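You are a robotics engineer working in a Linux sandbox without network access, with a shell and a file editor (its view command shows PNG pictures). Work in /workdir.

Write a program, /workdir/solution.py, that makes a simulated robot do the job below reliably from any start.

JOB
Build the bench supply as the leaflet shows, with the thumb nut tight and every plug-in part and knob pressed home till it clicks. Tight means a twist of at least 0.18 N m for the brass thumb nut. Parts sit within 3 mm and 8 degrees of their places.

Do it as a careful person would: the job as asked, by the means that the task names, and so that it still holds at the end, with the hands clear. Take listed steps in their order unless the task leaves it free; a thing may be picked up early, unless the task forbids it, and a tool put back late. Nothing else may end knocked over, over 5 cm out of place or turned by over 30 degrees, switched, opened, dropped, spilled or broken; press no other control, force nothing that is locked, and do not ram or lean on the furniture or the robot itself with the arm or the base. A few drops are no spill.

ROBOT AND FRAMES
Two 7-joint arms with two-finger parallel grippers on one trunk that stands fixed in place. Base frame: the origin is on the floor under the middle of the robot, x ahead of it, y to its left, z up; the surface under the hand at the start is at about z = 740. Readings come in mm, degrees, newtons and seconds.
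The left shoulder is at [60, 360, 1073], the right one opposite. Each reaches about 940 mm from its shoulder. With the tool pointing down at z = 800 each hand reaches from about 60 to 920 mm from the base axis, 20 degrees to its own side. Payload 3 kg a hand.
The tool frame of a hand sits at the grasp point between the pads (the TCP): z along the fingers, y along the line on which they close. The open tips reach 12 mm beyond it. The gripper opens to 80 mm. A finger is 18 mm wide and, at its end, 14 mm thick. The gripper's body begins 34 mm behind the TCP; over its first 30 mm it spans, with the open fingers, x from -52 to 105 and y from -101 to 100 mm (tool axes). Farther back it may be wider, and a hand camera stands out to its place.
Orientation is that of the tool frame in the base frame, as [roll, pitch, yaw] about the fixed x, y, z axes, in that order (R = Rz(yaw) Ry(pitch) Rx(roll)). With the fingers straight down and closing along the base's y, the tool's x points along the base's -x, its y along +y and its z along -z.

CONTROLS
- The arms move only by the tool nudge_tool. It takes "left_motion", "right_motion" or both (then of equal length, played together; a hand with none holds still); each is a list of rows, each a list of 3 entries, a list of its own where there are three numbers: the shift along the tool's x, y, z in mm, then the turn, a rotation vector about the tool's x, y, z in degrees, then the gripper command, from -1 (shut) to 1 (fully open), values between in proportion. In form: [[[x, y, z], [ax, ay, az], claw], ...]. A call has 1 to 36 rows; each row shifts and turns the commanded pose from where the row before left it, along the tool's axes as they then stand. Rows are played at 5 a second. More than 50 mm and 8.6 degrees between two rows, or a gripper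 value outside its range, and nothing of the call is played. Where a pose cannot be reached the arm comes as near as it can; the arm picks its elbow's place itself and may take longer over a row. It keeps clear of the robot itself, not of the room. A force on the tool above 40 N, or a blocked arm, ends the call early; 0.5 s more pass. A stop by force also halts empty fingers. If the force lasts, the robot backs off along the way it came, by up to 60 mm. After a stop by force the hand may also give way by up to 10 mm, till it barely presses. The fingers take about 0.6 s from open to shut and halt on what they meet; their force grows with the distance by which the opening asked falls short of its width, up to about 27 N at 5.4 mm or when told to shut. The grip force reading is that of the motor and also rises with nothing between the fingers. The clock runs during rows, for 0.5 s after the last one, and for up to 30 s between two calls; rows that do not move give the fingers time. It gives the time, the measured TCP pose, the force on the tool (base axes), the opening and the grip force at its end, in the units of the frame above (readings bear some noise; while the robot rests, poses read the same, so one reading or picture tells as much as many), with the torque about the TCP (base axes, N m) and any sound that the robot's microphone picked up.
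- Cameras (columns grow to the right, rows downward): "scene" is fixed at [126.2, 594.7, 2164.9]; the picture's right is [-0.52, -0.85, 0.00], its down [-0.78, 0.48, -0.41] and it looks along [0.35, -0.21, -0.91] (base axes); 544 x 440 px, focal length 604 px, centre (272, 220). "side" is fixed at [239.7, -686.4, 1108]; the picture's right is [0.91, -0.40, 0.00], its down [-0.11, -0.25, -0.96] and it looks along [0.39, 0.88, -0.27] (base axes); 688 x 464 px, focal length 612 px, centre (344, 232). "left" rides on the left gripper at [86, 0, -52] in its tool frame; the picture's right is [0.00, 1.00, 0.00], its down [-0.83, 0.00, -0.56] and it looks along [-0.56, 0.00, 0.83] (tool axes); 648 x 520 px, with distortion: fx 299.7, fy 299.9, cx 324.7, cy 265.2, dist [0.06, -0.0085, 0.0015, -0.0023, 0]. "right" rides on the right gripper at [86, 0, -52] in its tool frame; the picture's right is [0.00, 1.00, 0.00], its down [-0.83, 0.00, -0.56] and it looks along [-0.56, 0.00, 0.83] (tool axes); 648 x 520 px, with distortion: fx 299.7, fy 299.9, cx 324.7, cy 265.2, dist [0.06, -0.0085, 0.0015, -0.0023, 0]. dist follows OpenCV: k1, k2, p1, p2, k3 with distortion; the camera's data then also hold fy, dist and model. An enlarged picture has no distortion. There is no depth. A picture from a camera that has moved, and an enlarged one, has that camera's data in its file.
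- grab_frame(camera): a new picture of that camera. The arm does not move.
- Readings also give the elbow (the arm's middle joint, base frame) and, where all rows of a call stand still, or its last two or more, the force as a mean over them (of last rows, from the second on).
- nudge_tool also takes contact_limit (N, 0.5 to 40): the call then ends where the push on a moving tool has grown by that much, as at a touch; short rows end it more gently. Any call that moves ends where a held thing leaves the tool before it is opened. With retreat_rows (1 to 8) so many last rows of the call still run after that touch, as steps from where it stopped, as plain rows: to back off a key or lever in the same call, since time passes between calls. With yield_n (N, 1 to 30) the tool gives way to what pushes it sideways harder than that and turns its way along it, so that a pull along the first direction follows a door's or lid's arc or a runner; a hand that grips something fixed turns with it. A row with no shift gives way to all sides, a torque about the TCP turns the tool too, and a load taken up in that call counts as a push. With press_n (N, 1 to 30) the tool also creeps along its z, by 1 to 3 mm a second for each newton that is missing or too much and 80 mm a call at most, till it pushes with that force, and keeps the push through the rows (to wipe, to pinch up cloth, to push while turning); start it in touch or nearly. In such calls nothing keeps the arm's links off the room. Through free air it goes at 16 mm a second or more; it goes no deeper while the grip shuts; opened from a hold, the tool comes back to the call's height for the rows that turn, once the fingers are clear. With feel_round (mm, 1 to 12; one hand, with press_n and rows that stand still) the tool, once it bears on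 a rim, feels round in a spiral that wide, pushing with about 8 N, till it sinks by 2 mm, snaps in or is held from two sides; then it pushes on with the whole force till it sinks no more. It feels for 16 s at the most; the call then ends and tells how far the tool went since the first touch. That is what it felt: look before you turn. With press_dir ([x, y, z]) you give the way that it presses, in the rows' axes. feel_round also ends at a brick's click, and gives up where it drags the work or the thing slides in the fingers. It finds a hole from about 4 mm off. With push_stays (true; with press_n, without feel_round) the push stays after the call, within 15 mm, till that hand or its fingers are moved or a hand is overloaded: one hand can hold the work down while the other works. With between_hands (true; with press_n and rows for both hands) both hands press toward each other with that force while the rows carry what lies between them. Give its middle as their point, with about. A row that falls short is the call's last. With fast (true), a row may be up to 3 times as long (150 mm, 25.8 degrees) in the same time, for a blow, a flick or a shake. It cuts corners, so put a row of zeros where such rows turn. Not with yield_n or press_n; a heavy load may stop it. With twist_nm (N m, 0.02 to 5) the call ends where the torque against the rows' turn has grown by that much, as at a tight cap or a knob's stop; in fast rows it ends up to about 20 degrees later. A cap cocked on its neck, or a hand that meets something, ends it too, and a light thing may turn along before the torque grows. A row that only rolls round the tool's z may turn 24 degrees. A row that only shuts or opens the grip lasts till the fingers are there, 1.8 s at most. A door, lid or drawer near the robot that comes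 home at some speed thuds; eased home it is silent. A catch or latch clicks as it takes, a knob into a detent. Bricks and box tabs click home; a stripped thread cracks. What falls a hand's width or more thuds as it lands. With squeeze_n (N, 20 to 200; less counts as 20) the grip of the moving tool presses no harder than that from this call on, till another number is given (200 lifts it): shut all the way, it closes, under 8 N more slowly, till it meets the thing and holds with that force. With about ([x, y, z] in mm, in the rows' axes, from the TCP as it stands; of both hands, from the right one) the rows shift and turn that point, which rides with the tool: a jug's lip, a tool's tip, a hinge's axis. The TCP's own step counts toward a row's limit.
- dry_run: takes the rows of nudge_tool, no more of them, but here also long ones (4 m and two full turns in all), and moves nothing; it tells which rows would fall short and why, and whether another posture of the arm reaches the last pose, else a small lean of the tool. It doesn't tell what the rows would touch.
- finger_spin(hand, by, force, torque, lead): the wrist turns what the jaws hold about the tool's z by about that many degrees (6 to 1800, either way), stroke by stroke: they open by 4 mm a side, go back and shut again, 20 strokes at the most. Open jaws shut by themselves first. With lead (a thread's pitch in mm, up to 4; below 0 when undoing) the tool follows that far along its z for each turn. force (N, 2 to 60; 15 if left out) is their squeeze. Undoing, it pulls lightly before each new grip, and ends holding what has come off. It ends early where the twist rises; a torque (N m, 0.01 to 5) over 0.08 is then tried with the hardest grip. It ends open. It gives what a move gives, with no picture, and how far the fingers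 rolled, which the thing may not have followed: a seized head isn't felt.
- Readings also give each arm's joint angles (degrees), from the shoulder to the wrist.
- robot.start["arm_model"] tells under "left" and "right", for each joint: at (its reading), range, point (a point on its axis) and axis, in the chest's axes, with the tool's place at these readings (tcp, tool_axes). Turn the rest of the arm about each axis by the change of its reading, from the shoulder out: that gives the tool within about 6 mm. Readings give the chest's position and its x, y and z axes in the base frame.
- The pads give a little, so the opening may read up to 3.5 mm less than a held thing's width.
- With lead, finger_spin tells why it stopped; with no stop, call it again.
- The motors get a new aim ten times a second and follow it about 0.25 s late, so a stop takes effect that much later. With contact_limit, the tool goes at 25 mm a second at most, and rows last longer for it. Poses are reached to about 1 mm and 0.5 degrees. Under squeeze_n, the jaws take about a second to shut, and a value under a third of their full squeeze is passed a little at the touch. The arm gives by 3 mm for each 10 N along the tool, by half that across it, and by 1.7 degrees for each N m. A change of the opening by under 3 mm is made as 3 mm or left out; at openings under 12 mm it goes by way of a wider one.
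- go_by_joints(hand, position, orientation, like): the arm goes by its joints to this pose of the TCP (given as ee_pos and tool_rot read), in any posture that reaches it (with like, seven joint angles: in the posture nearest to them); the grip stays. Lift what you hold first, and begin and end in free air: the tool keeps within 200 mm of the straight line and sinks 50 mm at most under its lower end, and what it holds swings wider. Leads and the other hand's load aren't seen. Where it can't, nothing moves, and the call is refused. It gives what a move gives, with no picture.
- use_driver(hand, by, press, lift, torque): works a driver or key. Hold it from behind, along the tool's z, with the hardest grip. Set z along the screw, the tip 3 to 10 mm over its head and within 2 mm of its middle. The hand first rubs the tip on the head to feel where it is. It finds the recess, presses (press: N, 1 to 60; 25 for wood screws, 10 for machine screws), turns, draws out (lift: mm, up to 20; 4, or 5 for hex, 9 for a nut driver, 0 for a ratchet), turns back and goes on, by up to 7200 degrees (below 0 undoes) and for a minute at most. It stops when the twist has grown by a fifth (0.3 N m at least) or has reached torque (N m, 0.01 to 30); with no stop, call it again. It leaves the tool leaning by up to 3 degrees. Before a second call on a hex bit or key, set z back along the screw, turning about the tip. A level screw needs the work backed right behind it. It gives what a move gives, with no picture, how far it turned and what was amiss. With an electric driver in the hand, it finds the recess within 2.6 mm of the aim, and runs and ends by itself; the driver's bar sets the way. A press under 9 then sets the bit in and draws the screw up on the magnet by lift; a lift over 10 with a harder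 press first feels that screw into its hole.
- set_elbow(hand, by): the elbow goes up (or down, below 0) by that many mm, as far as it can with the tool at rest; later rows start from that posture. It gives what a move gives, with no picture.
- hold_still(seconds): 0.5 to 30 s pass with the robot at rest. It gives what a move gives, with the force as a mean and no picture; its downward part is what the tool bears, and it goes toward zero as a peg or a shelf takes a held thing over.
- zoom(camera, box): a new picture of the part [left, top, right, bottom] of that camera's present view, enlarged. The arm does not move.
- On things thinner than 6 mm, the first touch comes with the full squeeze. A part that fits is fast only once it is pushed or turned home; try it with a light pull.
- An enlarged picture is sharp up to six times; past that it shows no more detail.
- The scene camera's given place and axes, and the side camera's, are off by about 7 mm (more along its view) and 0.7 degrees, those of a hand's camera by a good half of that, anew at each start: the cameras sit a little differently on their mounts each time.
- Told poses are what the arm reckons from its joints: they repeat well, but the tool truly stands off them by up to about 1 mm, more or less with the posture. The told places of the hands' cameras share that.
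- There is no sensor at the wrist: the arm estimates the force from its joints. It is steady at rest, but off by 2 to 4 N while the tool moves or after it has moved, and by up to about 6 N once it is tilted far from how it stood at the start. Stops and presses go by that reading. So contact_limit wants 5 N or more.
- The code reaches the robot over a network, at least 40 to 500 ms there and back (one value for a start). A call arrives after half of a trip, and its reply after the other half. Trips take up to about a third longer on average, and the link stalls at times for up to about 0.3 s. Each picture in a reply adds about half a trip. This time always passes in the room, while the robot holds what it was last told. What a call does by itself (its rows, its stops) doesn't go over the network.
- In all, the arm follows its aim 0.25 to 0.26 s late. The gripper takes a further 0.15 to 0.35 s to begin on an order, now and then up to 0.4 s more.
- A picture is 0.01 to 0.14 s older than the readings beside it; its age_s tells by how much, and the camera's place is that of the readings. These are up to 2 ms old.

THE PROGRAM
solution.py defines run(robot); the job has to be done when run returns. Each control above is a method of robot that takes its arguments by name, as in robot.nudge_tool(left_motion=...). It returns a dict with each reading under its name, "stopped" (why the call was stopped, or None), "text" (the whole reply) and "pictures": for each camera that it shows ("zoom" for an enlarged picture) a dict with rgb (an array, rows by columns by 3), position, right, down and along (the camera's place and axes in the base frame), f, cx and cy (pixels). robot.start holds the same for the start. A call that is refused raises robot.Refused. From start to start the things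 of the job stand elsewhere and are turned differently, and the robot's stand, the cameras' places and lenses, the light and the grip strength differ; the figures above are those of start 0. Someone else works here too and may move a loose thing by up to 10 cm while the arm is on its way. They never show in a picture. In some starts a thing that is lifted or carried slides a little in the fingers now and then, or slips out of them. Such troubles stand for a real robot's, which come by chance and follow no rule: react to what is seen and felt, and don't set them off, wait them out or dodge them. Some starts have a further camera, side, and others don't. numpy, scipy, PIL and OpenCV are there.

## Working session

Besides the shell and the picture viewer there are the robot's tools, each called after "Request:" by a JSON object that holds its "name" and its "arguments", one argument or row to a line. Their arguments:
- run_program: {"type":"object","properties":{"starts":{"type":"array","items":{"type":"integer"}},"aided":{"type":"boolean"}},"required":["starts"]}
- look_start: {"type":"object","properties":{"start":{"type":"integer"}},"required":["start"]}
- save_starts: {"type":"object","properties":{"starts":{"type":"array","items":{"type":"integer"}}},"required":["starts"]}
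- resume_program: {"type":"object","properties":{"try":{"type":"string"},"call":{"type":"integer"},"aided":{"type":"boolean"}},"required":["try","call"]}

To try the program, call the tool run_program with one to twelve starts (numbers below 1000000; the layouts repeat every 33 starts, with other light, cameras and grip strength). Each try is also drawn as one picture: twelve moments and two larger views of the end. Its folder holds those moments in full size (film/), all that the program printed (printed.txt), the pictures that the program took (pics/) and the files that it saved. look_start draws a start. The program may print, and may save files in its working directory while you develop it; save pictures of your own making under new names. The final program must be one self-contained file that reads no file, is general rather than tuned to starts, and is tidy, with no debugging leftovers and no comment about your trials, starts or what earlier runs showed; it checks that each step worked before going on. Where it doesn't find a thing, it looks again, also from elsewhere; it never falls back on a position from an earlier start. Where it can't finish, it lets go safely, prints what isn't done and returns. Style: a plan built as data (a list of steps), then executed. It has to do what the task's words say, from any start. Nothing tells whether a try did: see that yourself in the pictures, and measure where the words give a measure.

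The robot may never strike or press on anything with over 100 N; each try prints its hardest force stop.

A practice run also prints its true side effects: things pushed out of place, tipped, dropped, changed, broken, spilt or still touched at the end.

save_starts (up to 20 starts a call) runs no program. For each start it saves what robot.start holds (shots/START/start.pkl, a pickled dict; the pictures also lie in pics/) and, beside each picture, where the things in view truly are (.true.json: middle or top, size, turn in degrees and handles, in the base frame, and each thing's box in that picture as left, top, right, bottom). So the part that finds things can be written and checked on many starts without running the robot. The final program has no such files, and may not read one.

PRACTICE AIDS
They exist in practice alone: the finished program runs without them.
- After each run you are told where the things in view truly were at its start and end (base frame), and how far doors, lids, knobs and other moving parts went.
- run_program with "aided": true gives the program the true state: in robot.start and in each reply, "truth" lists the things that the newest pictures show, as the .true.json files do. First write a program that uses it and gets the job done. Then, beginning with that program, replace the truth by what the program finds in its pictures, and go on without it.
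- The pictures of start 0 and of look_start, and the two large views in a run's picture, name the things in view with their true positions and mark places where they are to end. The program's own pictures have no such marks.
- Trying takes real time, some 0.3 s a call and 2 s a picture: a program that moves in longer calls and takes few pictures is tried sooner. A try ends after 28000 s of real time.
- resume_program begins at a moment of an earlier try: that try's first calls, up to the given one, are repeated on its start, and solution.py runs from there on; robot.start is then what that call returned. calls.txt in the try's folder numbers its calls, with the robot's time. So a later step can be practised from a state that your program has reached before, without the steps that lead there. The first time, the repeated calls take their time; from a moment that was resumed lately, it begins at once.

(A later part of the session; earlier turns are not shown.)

```bash
cd /workdir; ls; wc -l src/*
```

```text
build.py
dev
mk.py
pics
runs
shots
solution.py
src
start0
  101 src/a_head.py
  153 src/b_shape.py
  159 src/c_things.py
   68 src/d_arm.py
  249 src/e_view.py
  246 src/f_find.py
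  117 src/g_room.py
  193 src/h_rig.py
  257 src/i_plan.py
   40 src/j_steps.py
  176 src/k_look.py
  193 src/l_job.py
 1952 total
```

```bash
cd /workdir; cat src/a_head.py src/b_shape.py src/c_things.py
```

```text
"""Builds the bench supply that the leaflet shows.

The hand cameras are calibrated on the board, and parts are found by matching solid models to
pictures. Parts that lie on their side are righted by passing them from the right hand to the
left, which fits everything. The job is the list PLAN; each step is checked before the next.
Units: mm, degrees, newtons. A pose is a 4 x 4 matrix.
"""
import itertools
from contextlib import suppress
from dataclasses import dataclass
from functools import cache, cached_property

import cv2
import numpy as np
from scipy.optimize import least_squares
from scipy.spatial import ConvexHull
from scipy.spatial.transform import Rotation


class Trouble(Exception):
    """An action did not have the intended result."""


class Missing(Exception):
    """A step cannot be done."""


# ---------------------------------------------------------------- poses

X, Y, Z = np.eye(3)


def unit(v):
    v = np.asarray(v, float)
    return v / (np.linalg.norm(v, axis=-1, keepdims=True) + 1e-12)


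def frame(rotation=None, at=(0, 0, 0)):
    pose = np.eye(4)
    if rotation is not None:
        pose[:3, :3] = rotation
    pose[:3, 3] = at
    return pose


def shift(*by):
    return frame(at=np.ravel(by))


def turn(axis, degrees):
    return frame(cv2.Rodrigues(np.radians(degrees) * np.asarray(axis, float))[0])


def nudged(step):
    """The pose given by three shifts and a rotation vector."""
    return shift(step[:3]) @ turn(step[3:], 1)


def inverse(pose):
    return frame(pose[:3, :3].T, -pose[:3, :3].T @ pose[:3, 3])


def step_of(pose):
    """The three shifts and the rotation vector of a pose."""
    return np.r_[pose[:3, 3], Rotation.from_matrix(pose[:3, :3]).as_rotvec(degrees=True)]


def gap(a, b):
    """Distance and angle between two poses."""
    step = step_of(inverse(a) @ b)
    return np.linalg.norm(step[:3]), np.linalg.norm(step[3:])


def carry(pose, points):
    return np.asarray(points, float) @ pose[:3, :3].T + pose[:3, 3]


def angle(a, b):
    return np.degrees(np.arccos(np.clip(unit(a) @ unit(b), -1, 1)))


def swing(a, b):
    """The least turn that takes direction a to direction b."""
    axis = np.cross(unit(a), unit(b))
    if np.linalg.norm(axis) < 1e-6:
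        axis = np.cross(a, np.roll(a, 1) * [1, -1, 2])
    return turn(unit(axis), angle(a, b))


def heading(pose):
    return np.degrees(np.arctan2(pose[1, 0], pose[0, 0]))


DOWN = turn(Y, 180)


def pointing(yaw, lean=0):
    """The tool pointing down, turned by yaw; a positive lean raises its camera."""
    return turn(Z, yaw) @ turn(Y, lean) @ DOWN


# ---------------------------------------------------------------- shapes

@dataclass
class Solid:
    """A convex piece of a shape. Its paint names a colour of PAINTS, if it has a telling one."""
    corners: np.ndarray
    paint: str = None
    bevel: float = 0.0
    outlined: bool = True

    def moved(self, pose):
        return Solid(carry(pose, self.corners), self.paint, self.bevel, self.outlined)


def cuboid(size, at=(0, 0, 0), paint=None, **more):
    signs = np.array(list(itertools.product((-0.5, 0.5), repeat=3)))
    return Solid(signs * size + at, paint, **more)


def lathed(profile, paint=None, at=(0, 0, 0), sides=28, **more):
    """A solid of revolution about z, from (radius, height) pairs."""
    around = np.arange(sides) * 2 * np.pi / sides
    rings = [np.c_[r * np.cos(around), r * np.sin(around), np.full(sides, z)] for r, z in profile]
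    return Solid(np.vstack(rings) + at, paint, **more)


def drum(radius, low, high, paint=None, **more):
    return lathed([(radius, low), (radius, high)], paint, **more)


def spread(amounts):
    """Deals samples out to items by their amounts: each sample's item and its place in 0..1."""
    ends = np.cumsum(amounts)
    marks = np.arange(0.5, ends[-1])
    item = np.searchsorted(ends, marks)
    return item, (ends[item] - marks) / np.asarray(amounts)[item]


def rescaled(weights, total):
    return total * weights / weights.sum()


def draw(weights, count):
    return spread(rescaled(weights, count))[0]


def directions_all_round(count):
    index = np.arange(count) + 0.5
    height, around = 1 - 2 * index / count, index * 2.399963
    return np.c_[np.sqrt(1 - height ** 2) * np.cos(around), np.sqrt(1 - height ** 2) * np.sin(around), height]


DIRECTIONS = directions_all_round(240)


class Shape:
    """Convex solids, sampled along their edges and over their faces."""

    def __init__(self, solids, edge_step=2.0, face_step=3.0):
        self.solids = solids
        self.corners = np.vstack([solid.corners for solid in solids])
        self.middle = (self.corners.min(0) + self.corners.max(0)) / 2
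        self.size = np.ptp(self.corners, axis=0)
        hulls = [ConvexHull(solid.corners) for solid in solids]
        self.planes = [np.unique(hull.equations.round(4), axis=0) for hull in hulls]
        edges, faces = [], []
        for number, (solid, hull) in enumerate(zip(solids, hulls)):
            samples = self.sample_faces(solid, hull, face_step)
            faces.append(samples[self.exposed(samples[:, :3], number)])
            if solid.outlined:
                samples = self.sample_edges(solid, hull, edge_step)
                samples = samples[self.exposed(samples[:, :3], number)]
                samples[:, :3] -= 0.29 * solid.bevel * (samples[:, 6:9] + samples[:, 9:12])
                edges.append(samples)
        self.edge, self.along, self.left, self.right = np.split(np.vstack(edges).astype(np.float32), 4, axis=1)
        self.crease = (self.left * self.right).sum(1) < 0.8
        faces = np.vstack(faces).astype(np.float32)
        self.face, self.normal, self.paint = faces[:, :3], faces[:, 3:6], faces[:, 6].astype(int)
        self.surface = np.vstack([self.face[self.normal[:, 2] > -0.99], self.edge])
        self.main_paint = np.bincount(self.paint).argmax()
        self.patch, self.aspects = face_step ** 2, {}

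    @staticmethod
    def sample_faces(solid, hull, step):
        a, b, c = hull.points[hull.simplices].transpose(1, 0, 2)
        item, place = spread(np.linalg.norm(np.cross(b - a, c - a), axis=1) / 2 / step ** 2)
        out, across = np.sqrt(place)[:, None], (np.arange(len(item)) * 0.618034 % 1)[:, None]
        points = a[item] + out * ((b - a)[item] + across * (c - b)[item])
        paint = list(PAINTS).index(solid.paint) if solid.paint else len(PAINTS)
        return np.c_[points, hull.equations[item, :3], np.full(len(item), paint)]

    @staticmethod
    def sample_edges(solid, hull, step):
        normals = hull.equations[:, :3]
        lines = np.array([np.r_[hull.points[np.delete(simplex, k)].ravel(), normals[i], normals[j]]
                          for i, simplex in enumerate(hull.simplices)
                          for k, j in enumerate(hull.neighbors[i])
                          if j > i and normals[i] @ normals[j] < 0.9999])
        run = lines[:, 3:6] - lines[:, :3]
        item, place = spread(np.linalg.norm(run, axis=1) / step)
        return np.c_[lines[item, :3] + place[:, None] * run[item], unit(run)[item], lines[item, 6:]]

    def exposed(self, points, own):
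        outside = np.ones(len(points), bool)
        for number, planes in enumerate(self.planes):
            if number != own:
                outside &= (points @ planes[:, :3].T + planes[:, 3]).max(1) > 0.02
        return outside

    def unblocked(self, points, eye):
        """Which points the shape itself does not hide from an eye."""
        free = np.ones(len(points), bool)
        for planes in self.planes:
            start = points @ planes[:, :3].T + planes[:, 3]
            rate = planes[:, :3] @ eye + planes[:, 3] - start
            crossing = -start / np.where(abs(rate) < 1e-9, 1e-9, rate)
            enter = np.where(rate <= -1e-9, crossing, 0).max(1).clip(0)
            leave = np.where(rate > -1e-9, crossing, 1).min(1)
            free &= (leave - enter) * np.linalg.norm(eye - points, axis=1) < 1.0
        return free

    def edges_from(self, eye, wanted=None):
        """The edge samples that show from an eye, and which of them lie on the outline."""
        sight = unit(eye - self.edge)
        left, right = (sight * self.left).sum(1), (sight * self.right).sum(1)
        outline = (left > 0) != (right > 0)
        shown = np.flatnonzero(outline | self.crease & (left > 0))
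        if wanted:
            shown = shown[wanted(self.edge[shown])]
        shown = shown[self.unblocked(self.edge[shown], eye)]
        return shown, outline[shown]

    def aspect(self, number):
        """As seen from one of DIRECTIONS: samples of the edges and of the faces that show, points
        just outside the outline, and a measure of how much shows."""
        if number not in self.aspects:
            toward = DIRECTIONS[number]
            eye = self.middle + toward * 4 * self.size.max()
            shown, outline = self.edges_from(eye)
            edges = shown[draw(1 + outline, 90)] if len(shown) else np.zeros(90, int)
            area = (unit(eye - self.face) * self.normal).sum(1).clip(0)
            facing = draw(area, 420)
            faces = facing[self.unblocked(self.face[facing], eye)]
            plane = swing(Z, toward)[:3, :2]
            flat = (self.corners - self.middle) @ plane
            ring = ConvexHull(flat).vertices
            side, place = spread(rescaled(np.linalg.norm(flat[ring] - flat[np.roll(ring, 1)], axis=1), 40))
            start, end = np.roll(ring, 1)[side], ring[side]
            outward = unit(flat[end] - flat[start])[:, ::-1] * [1, -1] @ plane.T
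            halo = self.corners[start] + place[:, None] * (self.corners[end] - self.corners[start]) + 3 * outward
            self.aspects[number] = (edges, faces[draw(np.ones(len(faces)), 140)], halo.astype(np.float32),
                                    np.sqrt(area.sum() * len(faces) / 420 * len(shown)) * self.patch)
        return self.aspects[number]


# ---------------------------------------------------------------- things

@dataclass
class Paint:
    """Ranges of hue, saturation and light (the bench has 1), and how unlike the bench it looks."""
    hue: tuple
    saturation: tuple
    light: tuple = (0, 99)
    contrast: float = 1.0


ANY_HUE = (-360, 360)
BENCH = Paint((195, 232), (0.22, 0.46), (0.5, 99))
PAINTS = {
    'red': Paint((-20, 9), (0.3, 2)),
    'orange': Paint((9, 31), (0.3, 2), (0.65, 99)),
    'copper': Paint((10, 36), (0.4, 2)),
    'yellow': Paint((33, 66), (0.3, 2)),
    'brass': Paint((30, 66), (0.3, 2)),
    'gold': Paint((-20, 70), (-1, 2), (0.7, 99), 0.5),
    'green': Paint((110, 165), (0.25, 2), (0.55, 99)),
    'blue': Paint((205, 245), (0.48, 2)),
    'black': Paint(ANY_HUE, (-1, 0.21), (0, 0.95), 0.7),
    'silver': Paint(ANY_HUE, (-1, 0.21), (0.6, 99), 0.15),
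    'white': Paint(ANY_HUE, (-1, 0.23), (1.1, 99), 0.4),
    'laminate': Paint((100, 175), (0.14, 2)),
    'paper': Paint(ANY_HUE, (-1, 0.22), (0.6, 99)),
}


def block(x, y, low, high, paint=None, at=(0, 0), **more):
    return cuboid((x, y, high - low), (*at, (low + high) / 2), paint, **more)


def ring_solids():
    arc = [(19.9 + 8.3 * np.sin(a), 8.3 * (1 - np.cos(a))) for a in np.radians([0, 22, 45, 68, 90])]
    return [lathed(arc + [(r, 28.3 - z) for r, z in arc], 'copper'), drum(28.3, 9, 19, 'yellow')]


def regulator_solids():
    fins = [block(1.4, 22, 2.5, 40, 'silver', (side * x, 0))
            for side in (-1, 1) for x in (7.3, 11.3, 15.3, 19.3)]
    return fins + [block(40, 22, 0, 2.5, 'silver'), block(38, 4.4, 2.5, 40, 'silver'),
                   block(10, 12, 9, 24.5, 'black')]


def fuse_solids(paint):
    blades = [block(0.9, 8, 0, 11, 'silver', (0, y)) for y in (-9, 9)]
    return blades + [block(9, 29.1, 11, 30, paint, bevel=0.8), block(10.1, 30, 30, 32.3, paint, bevel=0.6)]


def terminal_solids():
    holes = [block(4.4, 14.1, 12, 17, 'black', (x, 0)) for x in (-7, 0, 7)]
    screws = [drum(2.1, 22, 23.3, 'silver', at=(x, 0, 0), sides=12) for x in (-7, 0, 7)]
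    return [block(22.1, 14, 0, 23, 'green', bevel=0.8)] + holes + screws


def knob_solids(paint):
    return [drum(11, 0, 14.2, paint), lathed([(10.9, 14.2), (10.9, 17), (9.8, 18.2)], paint),
            drum(3.4, -0.05, 1, 'black')]


class Kind:
    """A sort of part. Its frame is at its middle, with z up as it sits on the board.

    turns is in how many ways it fits when turned about z. grips are where the jaws may take it:
    (direction in degrees from x, width, half the breadth of the face, its lowest and highest z)."""

    def __init__(self, name, solids, turns, grips):
        self.name, self.height = name, max(solid.corners[:, 2].max() for solid in solids)
        self.shape = Shape([solid.moved(shift(0, 0, -self.height / 2)) for solid in solids], 1, 2)
        self.round = turns > 4
        self.turns = np.array([turn(Z, 360 * k / turns) for k in range(turns)])
        self.grips = [(*grip[:3], grip[3] - self.height / 2, grip[4] - self.height / 2) for grip in grips]
        rim = self.shape.corners[ConvexHull(self.shape.corners).vertices]
        self.rim = np.vstack([rim[::len(rim) // 40 + 1], self.shape.edge[draw(np.ones(len(self.shape.edge)), 60)]])
        self.radius = np.linalg.norm(rim, axis=1).max()

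    def rests_on(self, rest):
        """Whether the part stays put when it is set down turned like this."""
        points = carry(rest, self.shape.surface)
        foot = points[points[:, 2] < points[:, 2].min() + 1.2]
        return np.ptp(foot[:, :2], axis=0).min() > 0.26 * np.ptp(points[:, 2])


def fuse(paint):
    return Kind(paint + ' fuse', fuse_solids(paint), 2, [(0, 9.5, 14, 12, 32), (90, 29.5, 4.4, 12, 32)])


def knob(paint):
    return Kind(paint + ' knob', knob_solids(paint), 24, [(0, 22, 2, 0, 17)])


RING = Kind('ring transformer', ring_solids(), 24, [(0, 56, 2, 6, 22)])
DISC = Kind('clamp disc', [drum(23, 0, 2.5, 'black'), drum(11, 2.5, 11.6, 'black'), drum(3.5, -0.05, 11.65)],
            24, [(0, 22, 2, 3, 11.6), (0, 46, 2, 0, 2.5)])
NUT = Kind('thumb nut', [drum(8, 0, 5, 'brass'), drum(13.6, 5, 15, 'brass'), drum(3.7, -0.05, 15.05)],
           24, [(0, 27.6, 2, 5, 15)])
FAN = Kind('fan', [block(18, 54, 0, 60, 'black'), block(17.6, 54, 60, 64, 'orange', bevel=0.8)],
           2, [(0, 18, 27, 0, 64), (90, 54, 9, 0, 64)])
REGULATOR = Kind('regulator', regulator_solids(), 2, [(0, 40, 11, 0, 40), (90, 22, 20, 0, 40)])
CAPACITOR = Kind('capacitor', [lathed([(9, 0), (11, 1.8), (11, 35), (10, 36)], 'blue'),
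                               drum(11.06, 27.1, 29.6, 'gold'), drum(8, 35, 36.05, 'silver')],
                 24, [(0, 22, 2, 1, 35)])
RECTIFIER = Kind('rectifier', [block(28.1, 28.1, 0, 15.8, 'silver', bevel=1), block(25, 25, 15, 16, 'black'),
                               drum(3.9, 15, 16.1, 'silver')], 4, [(0, 28, 14, 0, 16)])
RELAY = Kind('relay', [block(20, 26, 0, 5, 'black', bevel=0.4), block(19.8, 26, 5, 34, 'orange', bevel=0.8)],
             2, [(0, 20, 13, 0, 34), (90, 26, 10, 0, 34)])
RED_FUSE, BLUE_FUSE, YELLOW_FUSE = fuse('red'), fuse('blue'), fuse('yellow')
TERMINAL = Kind('terminal', terminal_solids(), 2, [(0, 22, 7, 0, 23), (90, 14, 11, 0, 23)])
RED_KNOB, WHITE_KNOB = knob('red'), knob('white')


def walled(u, v, x, y, high, paint=None, wall=3.0):
    """A socket: four walls round a pocket."""
    return [solid for side in (-1, 1) for solid in (
        block(wall, y, 0, high, paint, (u + side * (x - wall) / 2, v)),
        block(x - 2 * wall, wall, 0, high, paint, (u, v + side * (y - wall) / 2)))]


def fittings():
    """What stands on the empty board; its frame has x to the right and y to the back."""
    solids = [lathed([(3, 13), (3, 50), (1.6, 52)], at=(-103, 60, 0)),
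              lathed([(7.8, 0), (7.8, 9.5), (5, 13)], 'black', at=(-103, 60, 0))]
    solids += walled(112, 60, 25, 61, 10, 'black') + walled(-118, -6, 35, 35, 5, 'paper')
    solids += [drum(14.5, 0, 7, at=(u, -2, 0)) for u in (-72, -32, 8, 48)]
    solids += [block(12.3, 37, 0, 13, 'black', (u, -64)) for u in (-122, -88, -54)]
    for regulator, relay, terminal, pot in ((-20, 87, -10, 80), (45, 125, 34, 122)):
        solids += walled(regulator, 60, 47, 29, 8, 'black') + walled(relay, -6, 27, 33, 8, 'black')
        solids += walled(terminal, -66, 29, 21, 8)
        solids += [block(14.8, 14.8, 0, 8.7, None, (pot, -66)),
                   lathed([(2.9, 8.7), (2.9, 17.5), (1.5, 21)], at=(pot, -66, 0))]
    return solids


FITTINGS = fittings()
BOARD = Shape([block(286, 196, -1.6, 0, 'laminate'), block(292, 202, -16, -1.6, outlined=False)] + FITTINGS, 3, 4)
STANDS = [block(37, 12.3, 0, 13, 'black', (-103, y)) for y in (204, 280, 356)]
MAT = Shape([block(300, 800, -12, 0, bevel=1.5)] + STANDS, 5, 4)
TABLE_TOP = block(740, 1157, -13, -12, at=(0, -11.5))
SILL = Shape([block(60, 1100, 85, 150, at=(368, 0))], 12, 16)
WALLS = (385, 605)
LEAFLET_ON_MAT = shift(241, -12, 121) @ turn(Y, 30)
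LEAFLET_FOOT = block(170, 426, -1, 1).moved(turn(Y, -30) @ shift(8, 0, -130))
LEAFLET = Shape([block(2, 424, -149, 149, 'paper')], 6, 8)


def finger_solids(opening):
    """The two pads and then the rest of the fingers, in the tool's frame."""
    def link(side, *sections):
        return np.array([(sign * x, side * (opening / 2 + y), z)
                         for x, near, far, z in sections for sign in (-1, 1) for y in (near, far)])
    pads = [Solid(link(side, (8.8, 0, 9, -5.8), (8.8, 0, 9, 9.4)), 'black') for side in (-1, 1)]
    return pads + [Solid(link(side, *sections), outlined=False) for side in (-1, 1) for sections in (
        [(8.6, 9, 14.5, -5.8), (8.6, 9, 13, 9.2)],
        [(8.6, 9, 15, -5.8), (10.5, 19, 27, -22)],
        [(10.5, 11, 27, -22), (10.5, 11, 27, -42)])]
```

```bash
cd /workdir; cat src/d_arm.py src/e_view.py
```

```text
# ---------------------------------------------------------------- arms

class Linkage:
    """An arm's kinematics, to foresee what it reaches and in which posture."""

    def __init__(self, model, chest):
        self.zero = np.array(model['at'], float)
        self.low, self.high = np.array(model['range'], float).T
        self.points = carry(chest, model['point'])
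        self.axes = unit(model['axis']) @ chest[:3, :3].T
        self.tool = chest @ frame(Rotation.from_matrix(np.transpose(model['tool_axes'])).as_matrix(),
                                  model['tcp'])

    def forward(self, joints):
        """The tool's pose, and a point and the axis of each joint."""
        moved, points, axes = np.eye(4), [], []
        for point, axis, by in zip(self.points, self.axes, joints - self.zero):
            points.append(moved[:3, :3] @ point + moved[:3, 3])
            axes.append(moved[:3, :3] @ axis)
            joint = turn(axis, by)
            joint[:3, 3] = point - joint[:3, :3] @ point
            moved = moved @ joint
        return moved @ self.tool, np.array(points), np.array(axes)

    def slack(self, joints):
        return np.minimum(joints - self.low, self.high - joints)

    def descend(self, goal, joints):
        """Joint angles for a pose, near the given ones, with the elbow up and off the limits."""
        joints = np.array(joints, float)
        for _ in range(60):
            pose, points, axes = self.forward(joints)
            spin = cv2.Rodrigues(goal[:3, :3] @ pose[:3, :3].T)[0].ravel()
            miss = np.r_[(goal[:3, 3] - pose[:3, 3]) / 300, spin]
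            jacobian = np.vstack([np.cross(axes, pose[:3, 3] - points).T / 300, axes.T])
            spread = jacobian.T @ np.linalg.inv(jacobian @ jacobian.T + 1e-3 * np.eye(6))
            wish = np.maximum(self.low + 20 - joints, 0) - np.maximum(joints - self.high + 20, 0)
            wish[2] -= 0.25 * joints[2]
            free = np.linalg.svd(jacobian)[2][-1]
            step = np.degrees(spread @ miss) + 0.6 * free * (free @ wish)
            step *= min(1, 20 / (abs(step).max() + 1e-9))
            before, joints = joints, np.clip(joints + step, self.low + 4, self.high - 4)
            if abs(joints - before).max() < 0.08:
                break
        return joints if np.linalg.norm(miss) < 0.005 else None

    def solve(self, goal, near=None):
        """The most comfortable posture for a pose, or None if it is out of reach."""
        if near is not None:
            return self.descend(goal, near)
        wrist = goal[:3, 3] - 210 * goal[:3, 2] - self.points[0]
        if np.linalg.norm(wrist) > 830:
            return None
        bearing = np.degrees(np.arctan2(wrist[1], wrist[0])) * self.axes[0, 2]
        seed = np.array([bearing, 10, 0, 120, 0, 50, 0.0])
        pose, _, axes = self.forward(seed)
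        roll = (heading(goal) - heading(pose)) * np.sign(axes[6, 2])
        rolls = [r for r in roll + 360 * np.arange(-2, 3) if self.low[6] - 50 < r < self.high[6] + 50]
        found = [self.descend(goal, np.r_[seed[:6], np.clip(r, self.low[6] + 8, self.high[6] - 8)])
                 for r in rolls]
        return min((q for q in found if q is not None), key=self.strain, default=None)

    def strain(self, joints):
        """How near a posture comes to the limits, the stretch and a low elbow; 0 is easy."""
        cramp = np.maximum(1 - self.slack(joints) / 22, 0).sum()
        return cramp + max(68 - joints[3], 0) / 28 + max(abs(joints[2]) - 30, 0) / 40




# ---------------------------------------------------------------- pictures

@dataclass
class Camera:
    """A hand's camera: its pose in the tool's frame, and the tint of the bench in its pictures."""
    mount: np.ndarray
    tint: np.ndarray = None


class View:
    """An undistorted picture, with a mask of the pixels that may be used."""

    def __init__(self, picture, camera, tool, opening):
        self.camera, self.tool, self.opening, self.rgb = camera, tool, opening, picture['rgb']
        self.lens = np.array([[picture['f'], 0, picture['cx']], [0, picture['f'], picture['cy']], [0, 0, 1]])
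        self.size = np.array(self.rgb.shape[1::-1])
        self.free = np.zeros(self.rgb.shape[:2], np.uint8)
        self.unhide()

    @property
    def pose(self):
        return self.tool @ self.camera.mount

    def pixels(self, points):
        """Where points that are given in the camera's frame show."""
        points = points @ self.lens.T
        return points[..., :2] / np.maximum(points[..., 2:], 5)

    def project(self, points):
        return self.pixels(carry(inverse(self.pose), points))

    def shows(self, pixels):
        column, row = np.moveaxis(np.clip(pixels + 0.5, 0, self.size - 1).astype(int), -1, 0)
        return self.free[row, column] > 0

    def unhide(self):
        self.free[3:-3, 3:-3] = 1

    def hide(self, solids, pose, margin=1.0):
        """Masks where solids show, and a margin (mm) round them."""
        for solid in solids:
            points = carry(inverse(self.pose) @ pose, solid.corners)
            if points[:, 2].max() > 10:
                outline = cv2.convexHull(self.pixels(points).astype(np.int32))
                width = 2 * margin * self.lens[0, 0] / max(points[:, 2].mean(), 40)
                cv2.fillConvexPoly(self.free, outline, 0)
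                cv2.polylines(self.free, [outline], True, 0, int(width) + 3)

    def keep(self, solid, pose):
        """Masks all but where the top of a solid shows."""
        low, high = solid.corners.min(0), solid.corners.max(0)
        column, row = np.meshgrid(*map(np.arange, self.size))
        seen = inverse(pose) @ self.pose
        rays = np.dstack([column, row, np.ones_like(row)]) @ (seen[:3, :3] @ np.linalg.inv(self.lens)).T
        hits = seen[:2, 3] + rays[..., :2] * (high[2] - seen[2, 3]) / np.minimum(rays[..., 2:], -1e-6)
        self.free &= ((low[:2] < hits) & (hits < high[:2])).all(2)

    def bench_tint(self):
        """The colour cast, for a picture that shows mostly bench."""
        rgb = cv2.GaussianBlur(self.rgb.astype(np.float32), (0, 0), 0.7) + 4
        return np.median((rgb / rgb[..., 1:2])[self.free > 0], axis=0) / [0.82, 1, 1.2]

    def reduced(self, point):
        """The picture at no more than a pixel and a half to the mm at a point."""
        factor = int(self.lens[0, 0] / np.linalg.norm(point - self.pose[:3, 3]) / 1.5 + 1)
        if factor == 1:
            return self
        width, height = self.size // factor
        rgb, free = (cv2.resize(image[:height * factor, :width * factor], (width, height),
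                                interpolation=cv2.INTER_AREA) for image in (self.rgb, self.free))
        cx, cy = (self.lens[:2, 2] + 0.5) / factor - 0.5
        view = View(dict(rgb=rgb, f=self.lens[0, 0] / factor, cx=cx, cy=cy), self.camera, self.tool, self.opening)
        view.free &= free
        return view

    @cached_property
    def tones(self):
        return cv2.GaussianBlur(np.sqrt(self.rgb / np.float32(255)), (0, 0), 0.8)

    @cached_property
    def strokes(self):
        """How plainly an edge runs through each pixel: cosine and sine of twice its normal's angle."""
        across, down = (cv2.Sobel(self.tones, cv2.CV_32F, *order, scale=1 / 8) for order in ((1, 0), (0, 1)))
        xx, yy, xy = (across ** 2).sum(2), (down ** 2).sum(2), (across * down).sum(2)
        strokes = np.dstack([xx - yy, 2 * xy]) / (xx + yy + 0.012 ** 2)[..., None]
        return (127 * cv2.GaussianBlur(strokes, (0, 0), 1.0)).astype(np.int8)

    @cached_property
    def evidence(self):
        """For each pixel and paint, how far the pixel speaks for it or against it."""
        rgb = cv2.GaussianBlur(self.rgb.astype(np.float32), (0, 0), 0.7) + 4
        hue, saturation, light = cv2.split(cv2.cvtColor(rgb / np.float32(self.camera.tint), cv2.COLOR_RGB2HSV))
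        hue = (hue + 60) % 360 - 60

        def within(values, limits, softness):
            return (np.minimum(values - limits[0], limits[1] - values) / softness + 0.5).clip(0, 1)

        def tinted(paint):
            return within(hue, paint.hue, 8) * within(saturation, paint.saturation, 0.1)

        bench = tinted(BENCH) > 0.5
        light /= np.median(light[bench] if bench.mean() > 0.08 else light) / 1.15
        bench = tinted(BENCH) * within(light, BENCH.light, 0.2)
        layers = []
        for name, paint in PAINTS.items():
            alike = tinted(paint) * within(light, paint.light, 0.3)
            if name == 'black':
                alike = np.maximum(alike, 0.8 * within(light, (-1, 0.45), 0.2))
            layers.append(127 * (alike - (1 - alike) * (0.6 + bench * (paint.contrast - 0.6))))
        return np.dstack([layer.astype(np.int8) for layer in layers + [0 * hue]])

    def judge(self, shape, poses):
        """For each pose of a shape: sums of colour and edge evidence, their counts, and its area."""
        seen = (inverse(self.pose) @ poses).astype(np.float32)
        eyes = -np.einsum('nij,ni->nj', seen[:, :3, :3], seen[:, :3, 3]) - shape.middle
        numbers, aspect = np.unique((eyes @ DIRECTIONS.T).argmax(1), return_inverse=True)
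        edges, faces, halos, areas = (np.array(column) for column in zip(*map(shape.aspect, numbers)))
        lens = self.lens.astype(np.float32) @ seen[:, :3]

        def locate(points):
            spots = lens[:, :, :3] @ points.transpose(0, 2, 1) + lens[:, :, 3:]
            spots = spots[:, :2] / np.maximum(spots[:, 2:], 5)
            column, row = (np.clip(spots[:, k] + 0.5, 0, self.size[k] - 1).astype(np.int32) for k in (0, 1))
            index = row * self.size[0] + column
            return spots, index, self.free.ravel()[index].astype(np.float32)

        chosen = faces[aspect]
        _, index, painted = locate(shape.face[chosen])
        colour = self.evidence.ravel()[index * self.evidence.shape[2] + shape.paint[chosen]] * painted
        _, index, around = locate(halos[aspect])
        spill = self.evidence.ravel()[index * self.evidence.shape[2] + shape.main_paint].clip(0) * around
        chosen = edges[aspect]
        spots, index, outlined = locate(shape.edge[chosen])
        run = lens[:, :, :3] @ shape.along[chosen].transpose(0, 2, 1)
        x, y = (run[:, k] - spots[:, k] * run[:, 2] for k in (0, 1))
        strokes = self.strokes.reshape(-1, 2)[index]
        edge = (strokes[..., 0] * (y * y - x * x) - strokes[..., 1] * (2 * x * y)) / (x * x + y * y + 1e-3)
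        return np.array([(colour.mean(1) - 1.2 * spill.mean(1)) / 127, (edge * outlined).mean(1) / 127,
                         painted.mean(1), outlined.mean(1), areas[aspect]])

    def match(self, shape, seen, reach):
        """Looks for a shape's edges within reach (mm) of where they should show.

        Gives the edge samples, the pixels found for them, the normals there in mm a pixel, and
        how many samples were looked for."""
        shown, _ = shape.edges_from(inverse(seen)[:3, 3], lambda points: self.shows(self.pixels(carry(seen, points))))
        points = shape.edge[shown]
        if not len(points):
            return points, np.zeros((0, 2)), np.zeros((0, 2)), 0
        ahead = carry(seen, points)
        pixels = self.pixels(ahead)
        along = unit(self.pixels(carry(seen, points + 0.1 * shape.along[shown])) - pixels)
        normal = along[:, ::-1] * [-1, 1]
        grain = ahead[:, 2:] / self.lens[0, 0]
        span = np.maximum(reach / grain, 1.6)
        steps = np.arange(-span.max() - 1, span.max() + 1.5, 0.5)
        profile = 0
        for aside in (-1.5, 0, 1.5):
            line = ((pixels + aside * along)[:, None] + steps[:, None] * normal[:, None]).astype(np.float32)
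            profile += cv2.remap(self.tones, line, None, cv2.INTER_LINEAR, borderMode=cv2.BORDER_REPLICATE) / 3
        slope = np.linalg.norm(profile[:, 2:] - profile[:, :-2], axis=2)
        before, here, after, steps = slope[:, :-2], slope[:, 1:-1], slope[:, 2:], steps[2:-2]
        appeal = np.minimum(here, 0.06) * (here > before) * (here >= after) * (here > 0.012)
        appeal *= np.exp(-0.5 * (steps / (0.6 * span)) ** 2) * (abs(steps) <= span)
        best = np.arange(len(points)), appeal.argmax(1)
        before, here, after = before[best], here[best], after[best]
        offset = steps[best[1]] + 0.25 * (before - after) / np.minimum(before - 2 * here + after, -1e-9)
        pixels = pixels + normal * offset[:, None]
        found = (appeal[best] > 0) & self.shows(pixels)
        return points[found], pixels[found], (normal * grain)[found], len(points)


def fit_edges(pairs, seen_with, doubt, reaches):
    """Finds the unknowns that lay the edges of shapes onto those of pictures.

    pairs are (view, shape); seen_with(unknowns) gives each shape's pose in its camera's frame;
    doubt is how far each unknown may lie from zero. Also gives the share of edges that fit."""
    doubt = np.asarray(doubt, float)
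    unknowns, support = np.zeros(len(doubt)), 0.0
    for reach in reaches:
        matches = [view.match(shape, seen, reach) for (view, shape), seen in zip(pairs, seen_with(unknowns))]

        def misses(values):
            return np.concatenate([((view.pixels(carry(seen, points)) - pixels) * normals).sum(1)
                                   for (view, _), seen, (points, pixels, normals, _)
                                   in zip(pairs, seen_with(values), matches)])
        miss = misses(unknowns)
        if len(miss) < 12:
            return unknowns, 0.0
        slopes = np.transpose([misses(unknowns + step) - miss for step in np.eye(len(doubt)) * 0.01]) / 0.01
        grain = np.concatenate([np.linalg.norm(normals, axis=1) for _, _, normals, _ in matches])
        step = np.zeros(len(doubt))
        for _ in range(6):
            weight = 3 / (1 + ((miss + slopes @ step) / (0.25 * reach + 0.3 * grain)) ** 2)
            step = -np.linalg.solve(slopes.T * weight @ slopes + np.diag(doubt ** -2),
                                    slopes.T * weight @ miss + unknowns / doubt ** 2)
        unknowns = unknowns + step
        support = (abs(miss + slopes @ step) < 0.25 + 0.6 * grain).sum() / sum(match[3] for match in matches)
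    return unknowns, support


def refine(shape, views, pose, doubt=(4, 4, 4, 8, 8, 8), reaches=(2.5, 1.5, 0.9, 0.6), axes=None):
    """A shape's pose, fitted to its edges; doubt is along and about the axes of a given frame."""
    pivot = frame(None if axes is None else axes[:3, :3], pose[:3, 3])
    eyes, rest = [inverse(view.pose) @ pivot for view in views], inverse(pivot) @ pose
    step, support = fit_edges([(view, shape) for view in views],
                              lambda step: [eye @ nudged(step) @ rest for eye in eyes], doubt, reaches)
    return pivot @ nudged(step) @ rest, support


def likeness(shape, views, poses):
    """How well the pictures bear out each pose, from -1 to 1, and the area that this rests on."""
    colour, edge, painted, outlined, area = sum(view.judge(shape, poses) for view in views)
    return (colour / (painted + 0.15) + edge / (outlined + 0.15)) / 2, area / len(views)


def jittered(poses, spread, random, axes=None):
    """Poses shifted and turned at random about their own origins, along the axes of a frame."""
    axes = np.eye(3) if axes is None else axes[:3, :3]
    steps = random.normal(size=(len(poses), 6)) * spread
    moved = poses.copy()
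    moved[:, :3, :3] = Rotation.from_rotvec(steps[:, 3:] @ axes.T, degrees=True).as_matrix() @ poses[:, :3, :3]
    moved[:, :3, 3] += steps[:, :3] @ axes.T
    return moved


def climb(merit, seeds, spread, keep=10, settle=None, axes=None, apart=None):
    """Improves the best unlike ones of many poses by random trials; gives them, the best first."""
    random = np.random.default_rng(0)
    settle = settle or (lambda poses: poses)
    seeds = settle(np.array(seeds))
    scores = np.concatenate([merit(seeds[k:k + 2000]) for k in range(0, len(seeds), 2000)])
    chosen = []
    for index in np.argsort(-scores)[:600]:
        if len(chosen) < keep and not (apart and chosen and not apart(seeds[index], seeds[chosen])):
            chosen.append(index)
    poses, scores = seeds[chosen], scores[chosen]
    for scale in (1, 1, 0.7, 0.7, 0.5, 0.4, 0.3, 0.2, 0.15):
        used = random.random((len(poses) * 30, 6)) < 0.6
        trials = settle(jittered(np.repeat(poses, 30, axis=0), scale * used * spread, random, axes))
        trial_scores = merit(trials).reshape(len(poses), 30)
        best = trial_scores.argmax(1)
        better = trial_scores.max(1) > scores
        poses[better] = trials.reshape(-1, 30, 4, 4)[better, best[better]]
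        scores = np.maximum(scores, trial_scores.max(1))
    order = np.argsort(-scores)
    return poses[order], scores[order]
```

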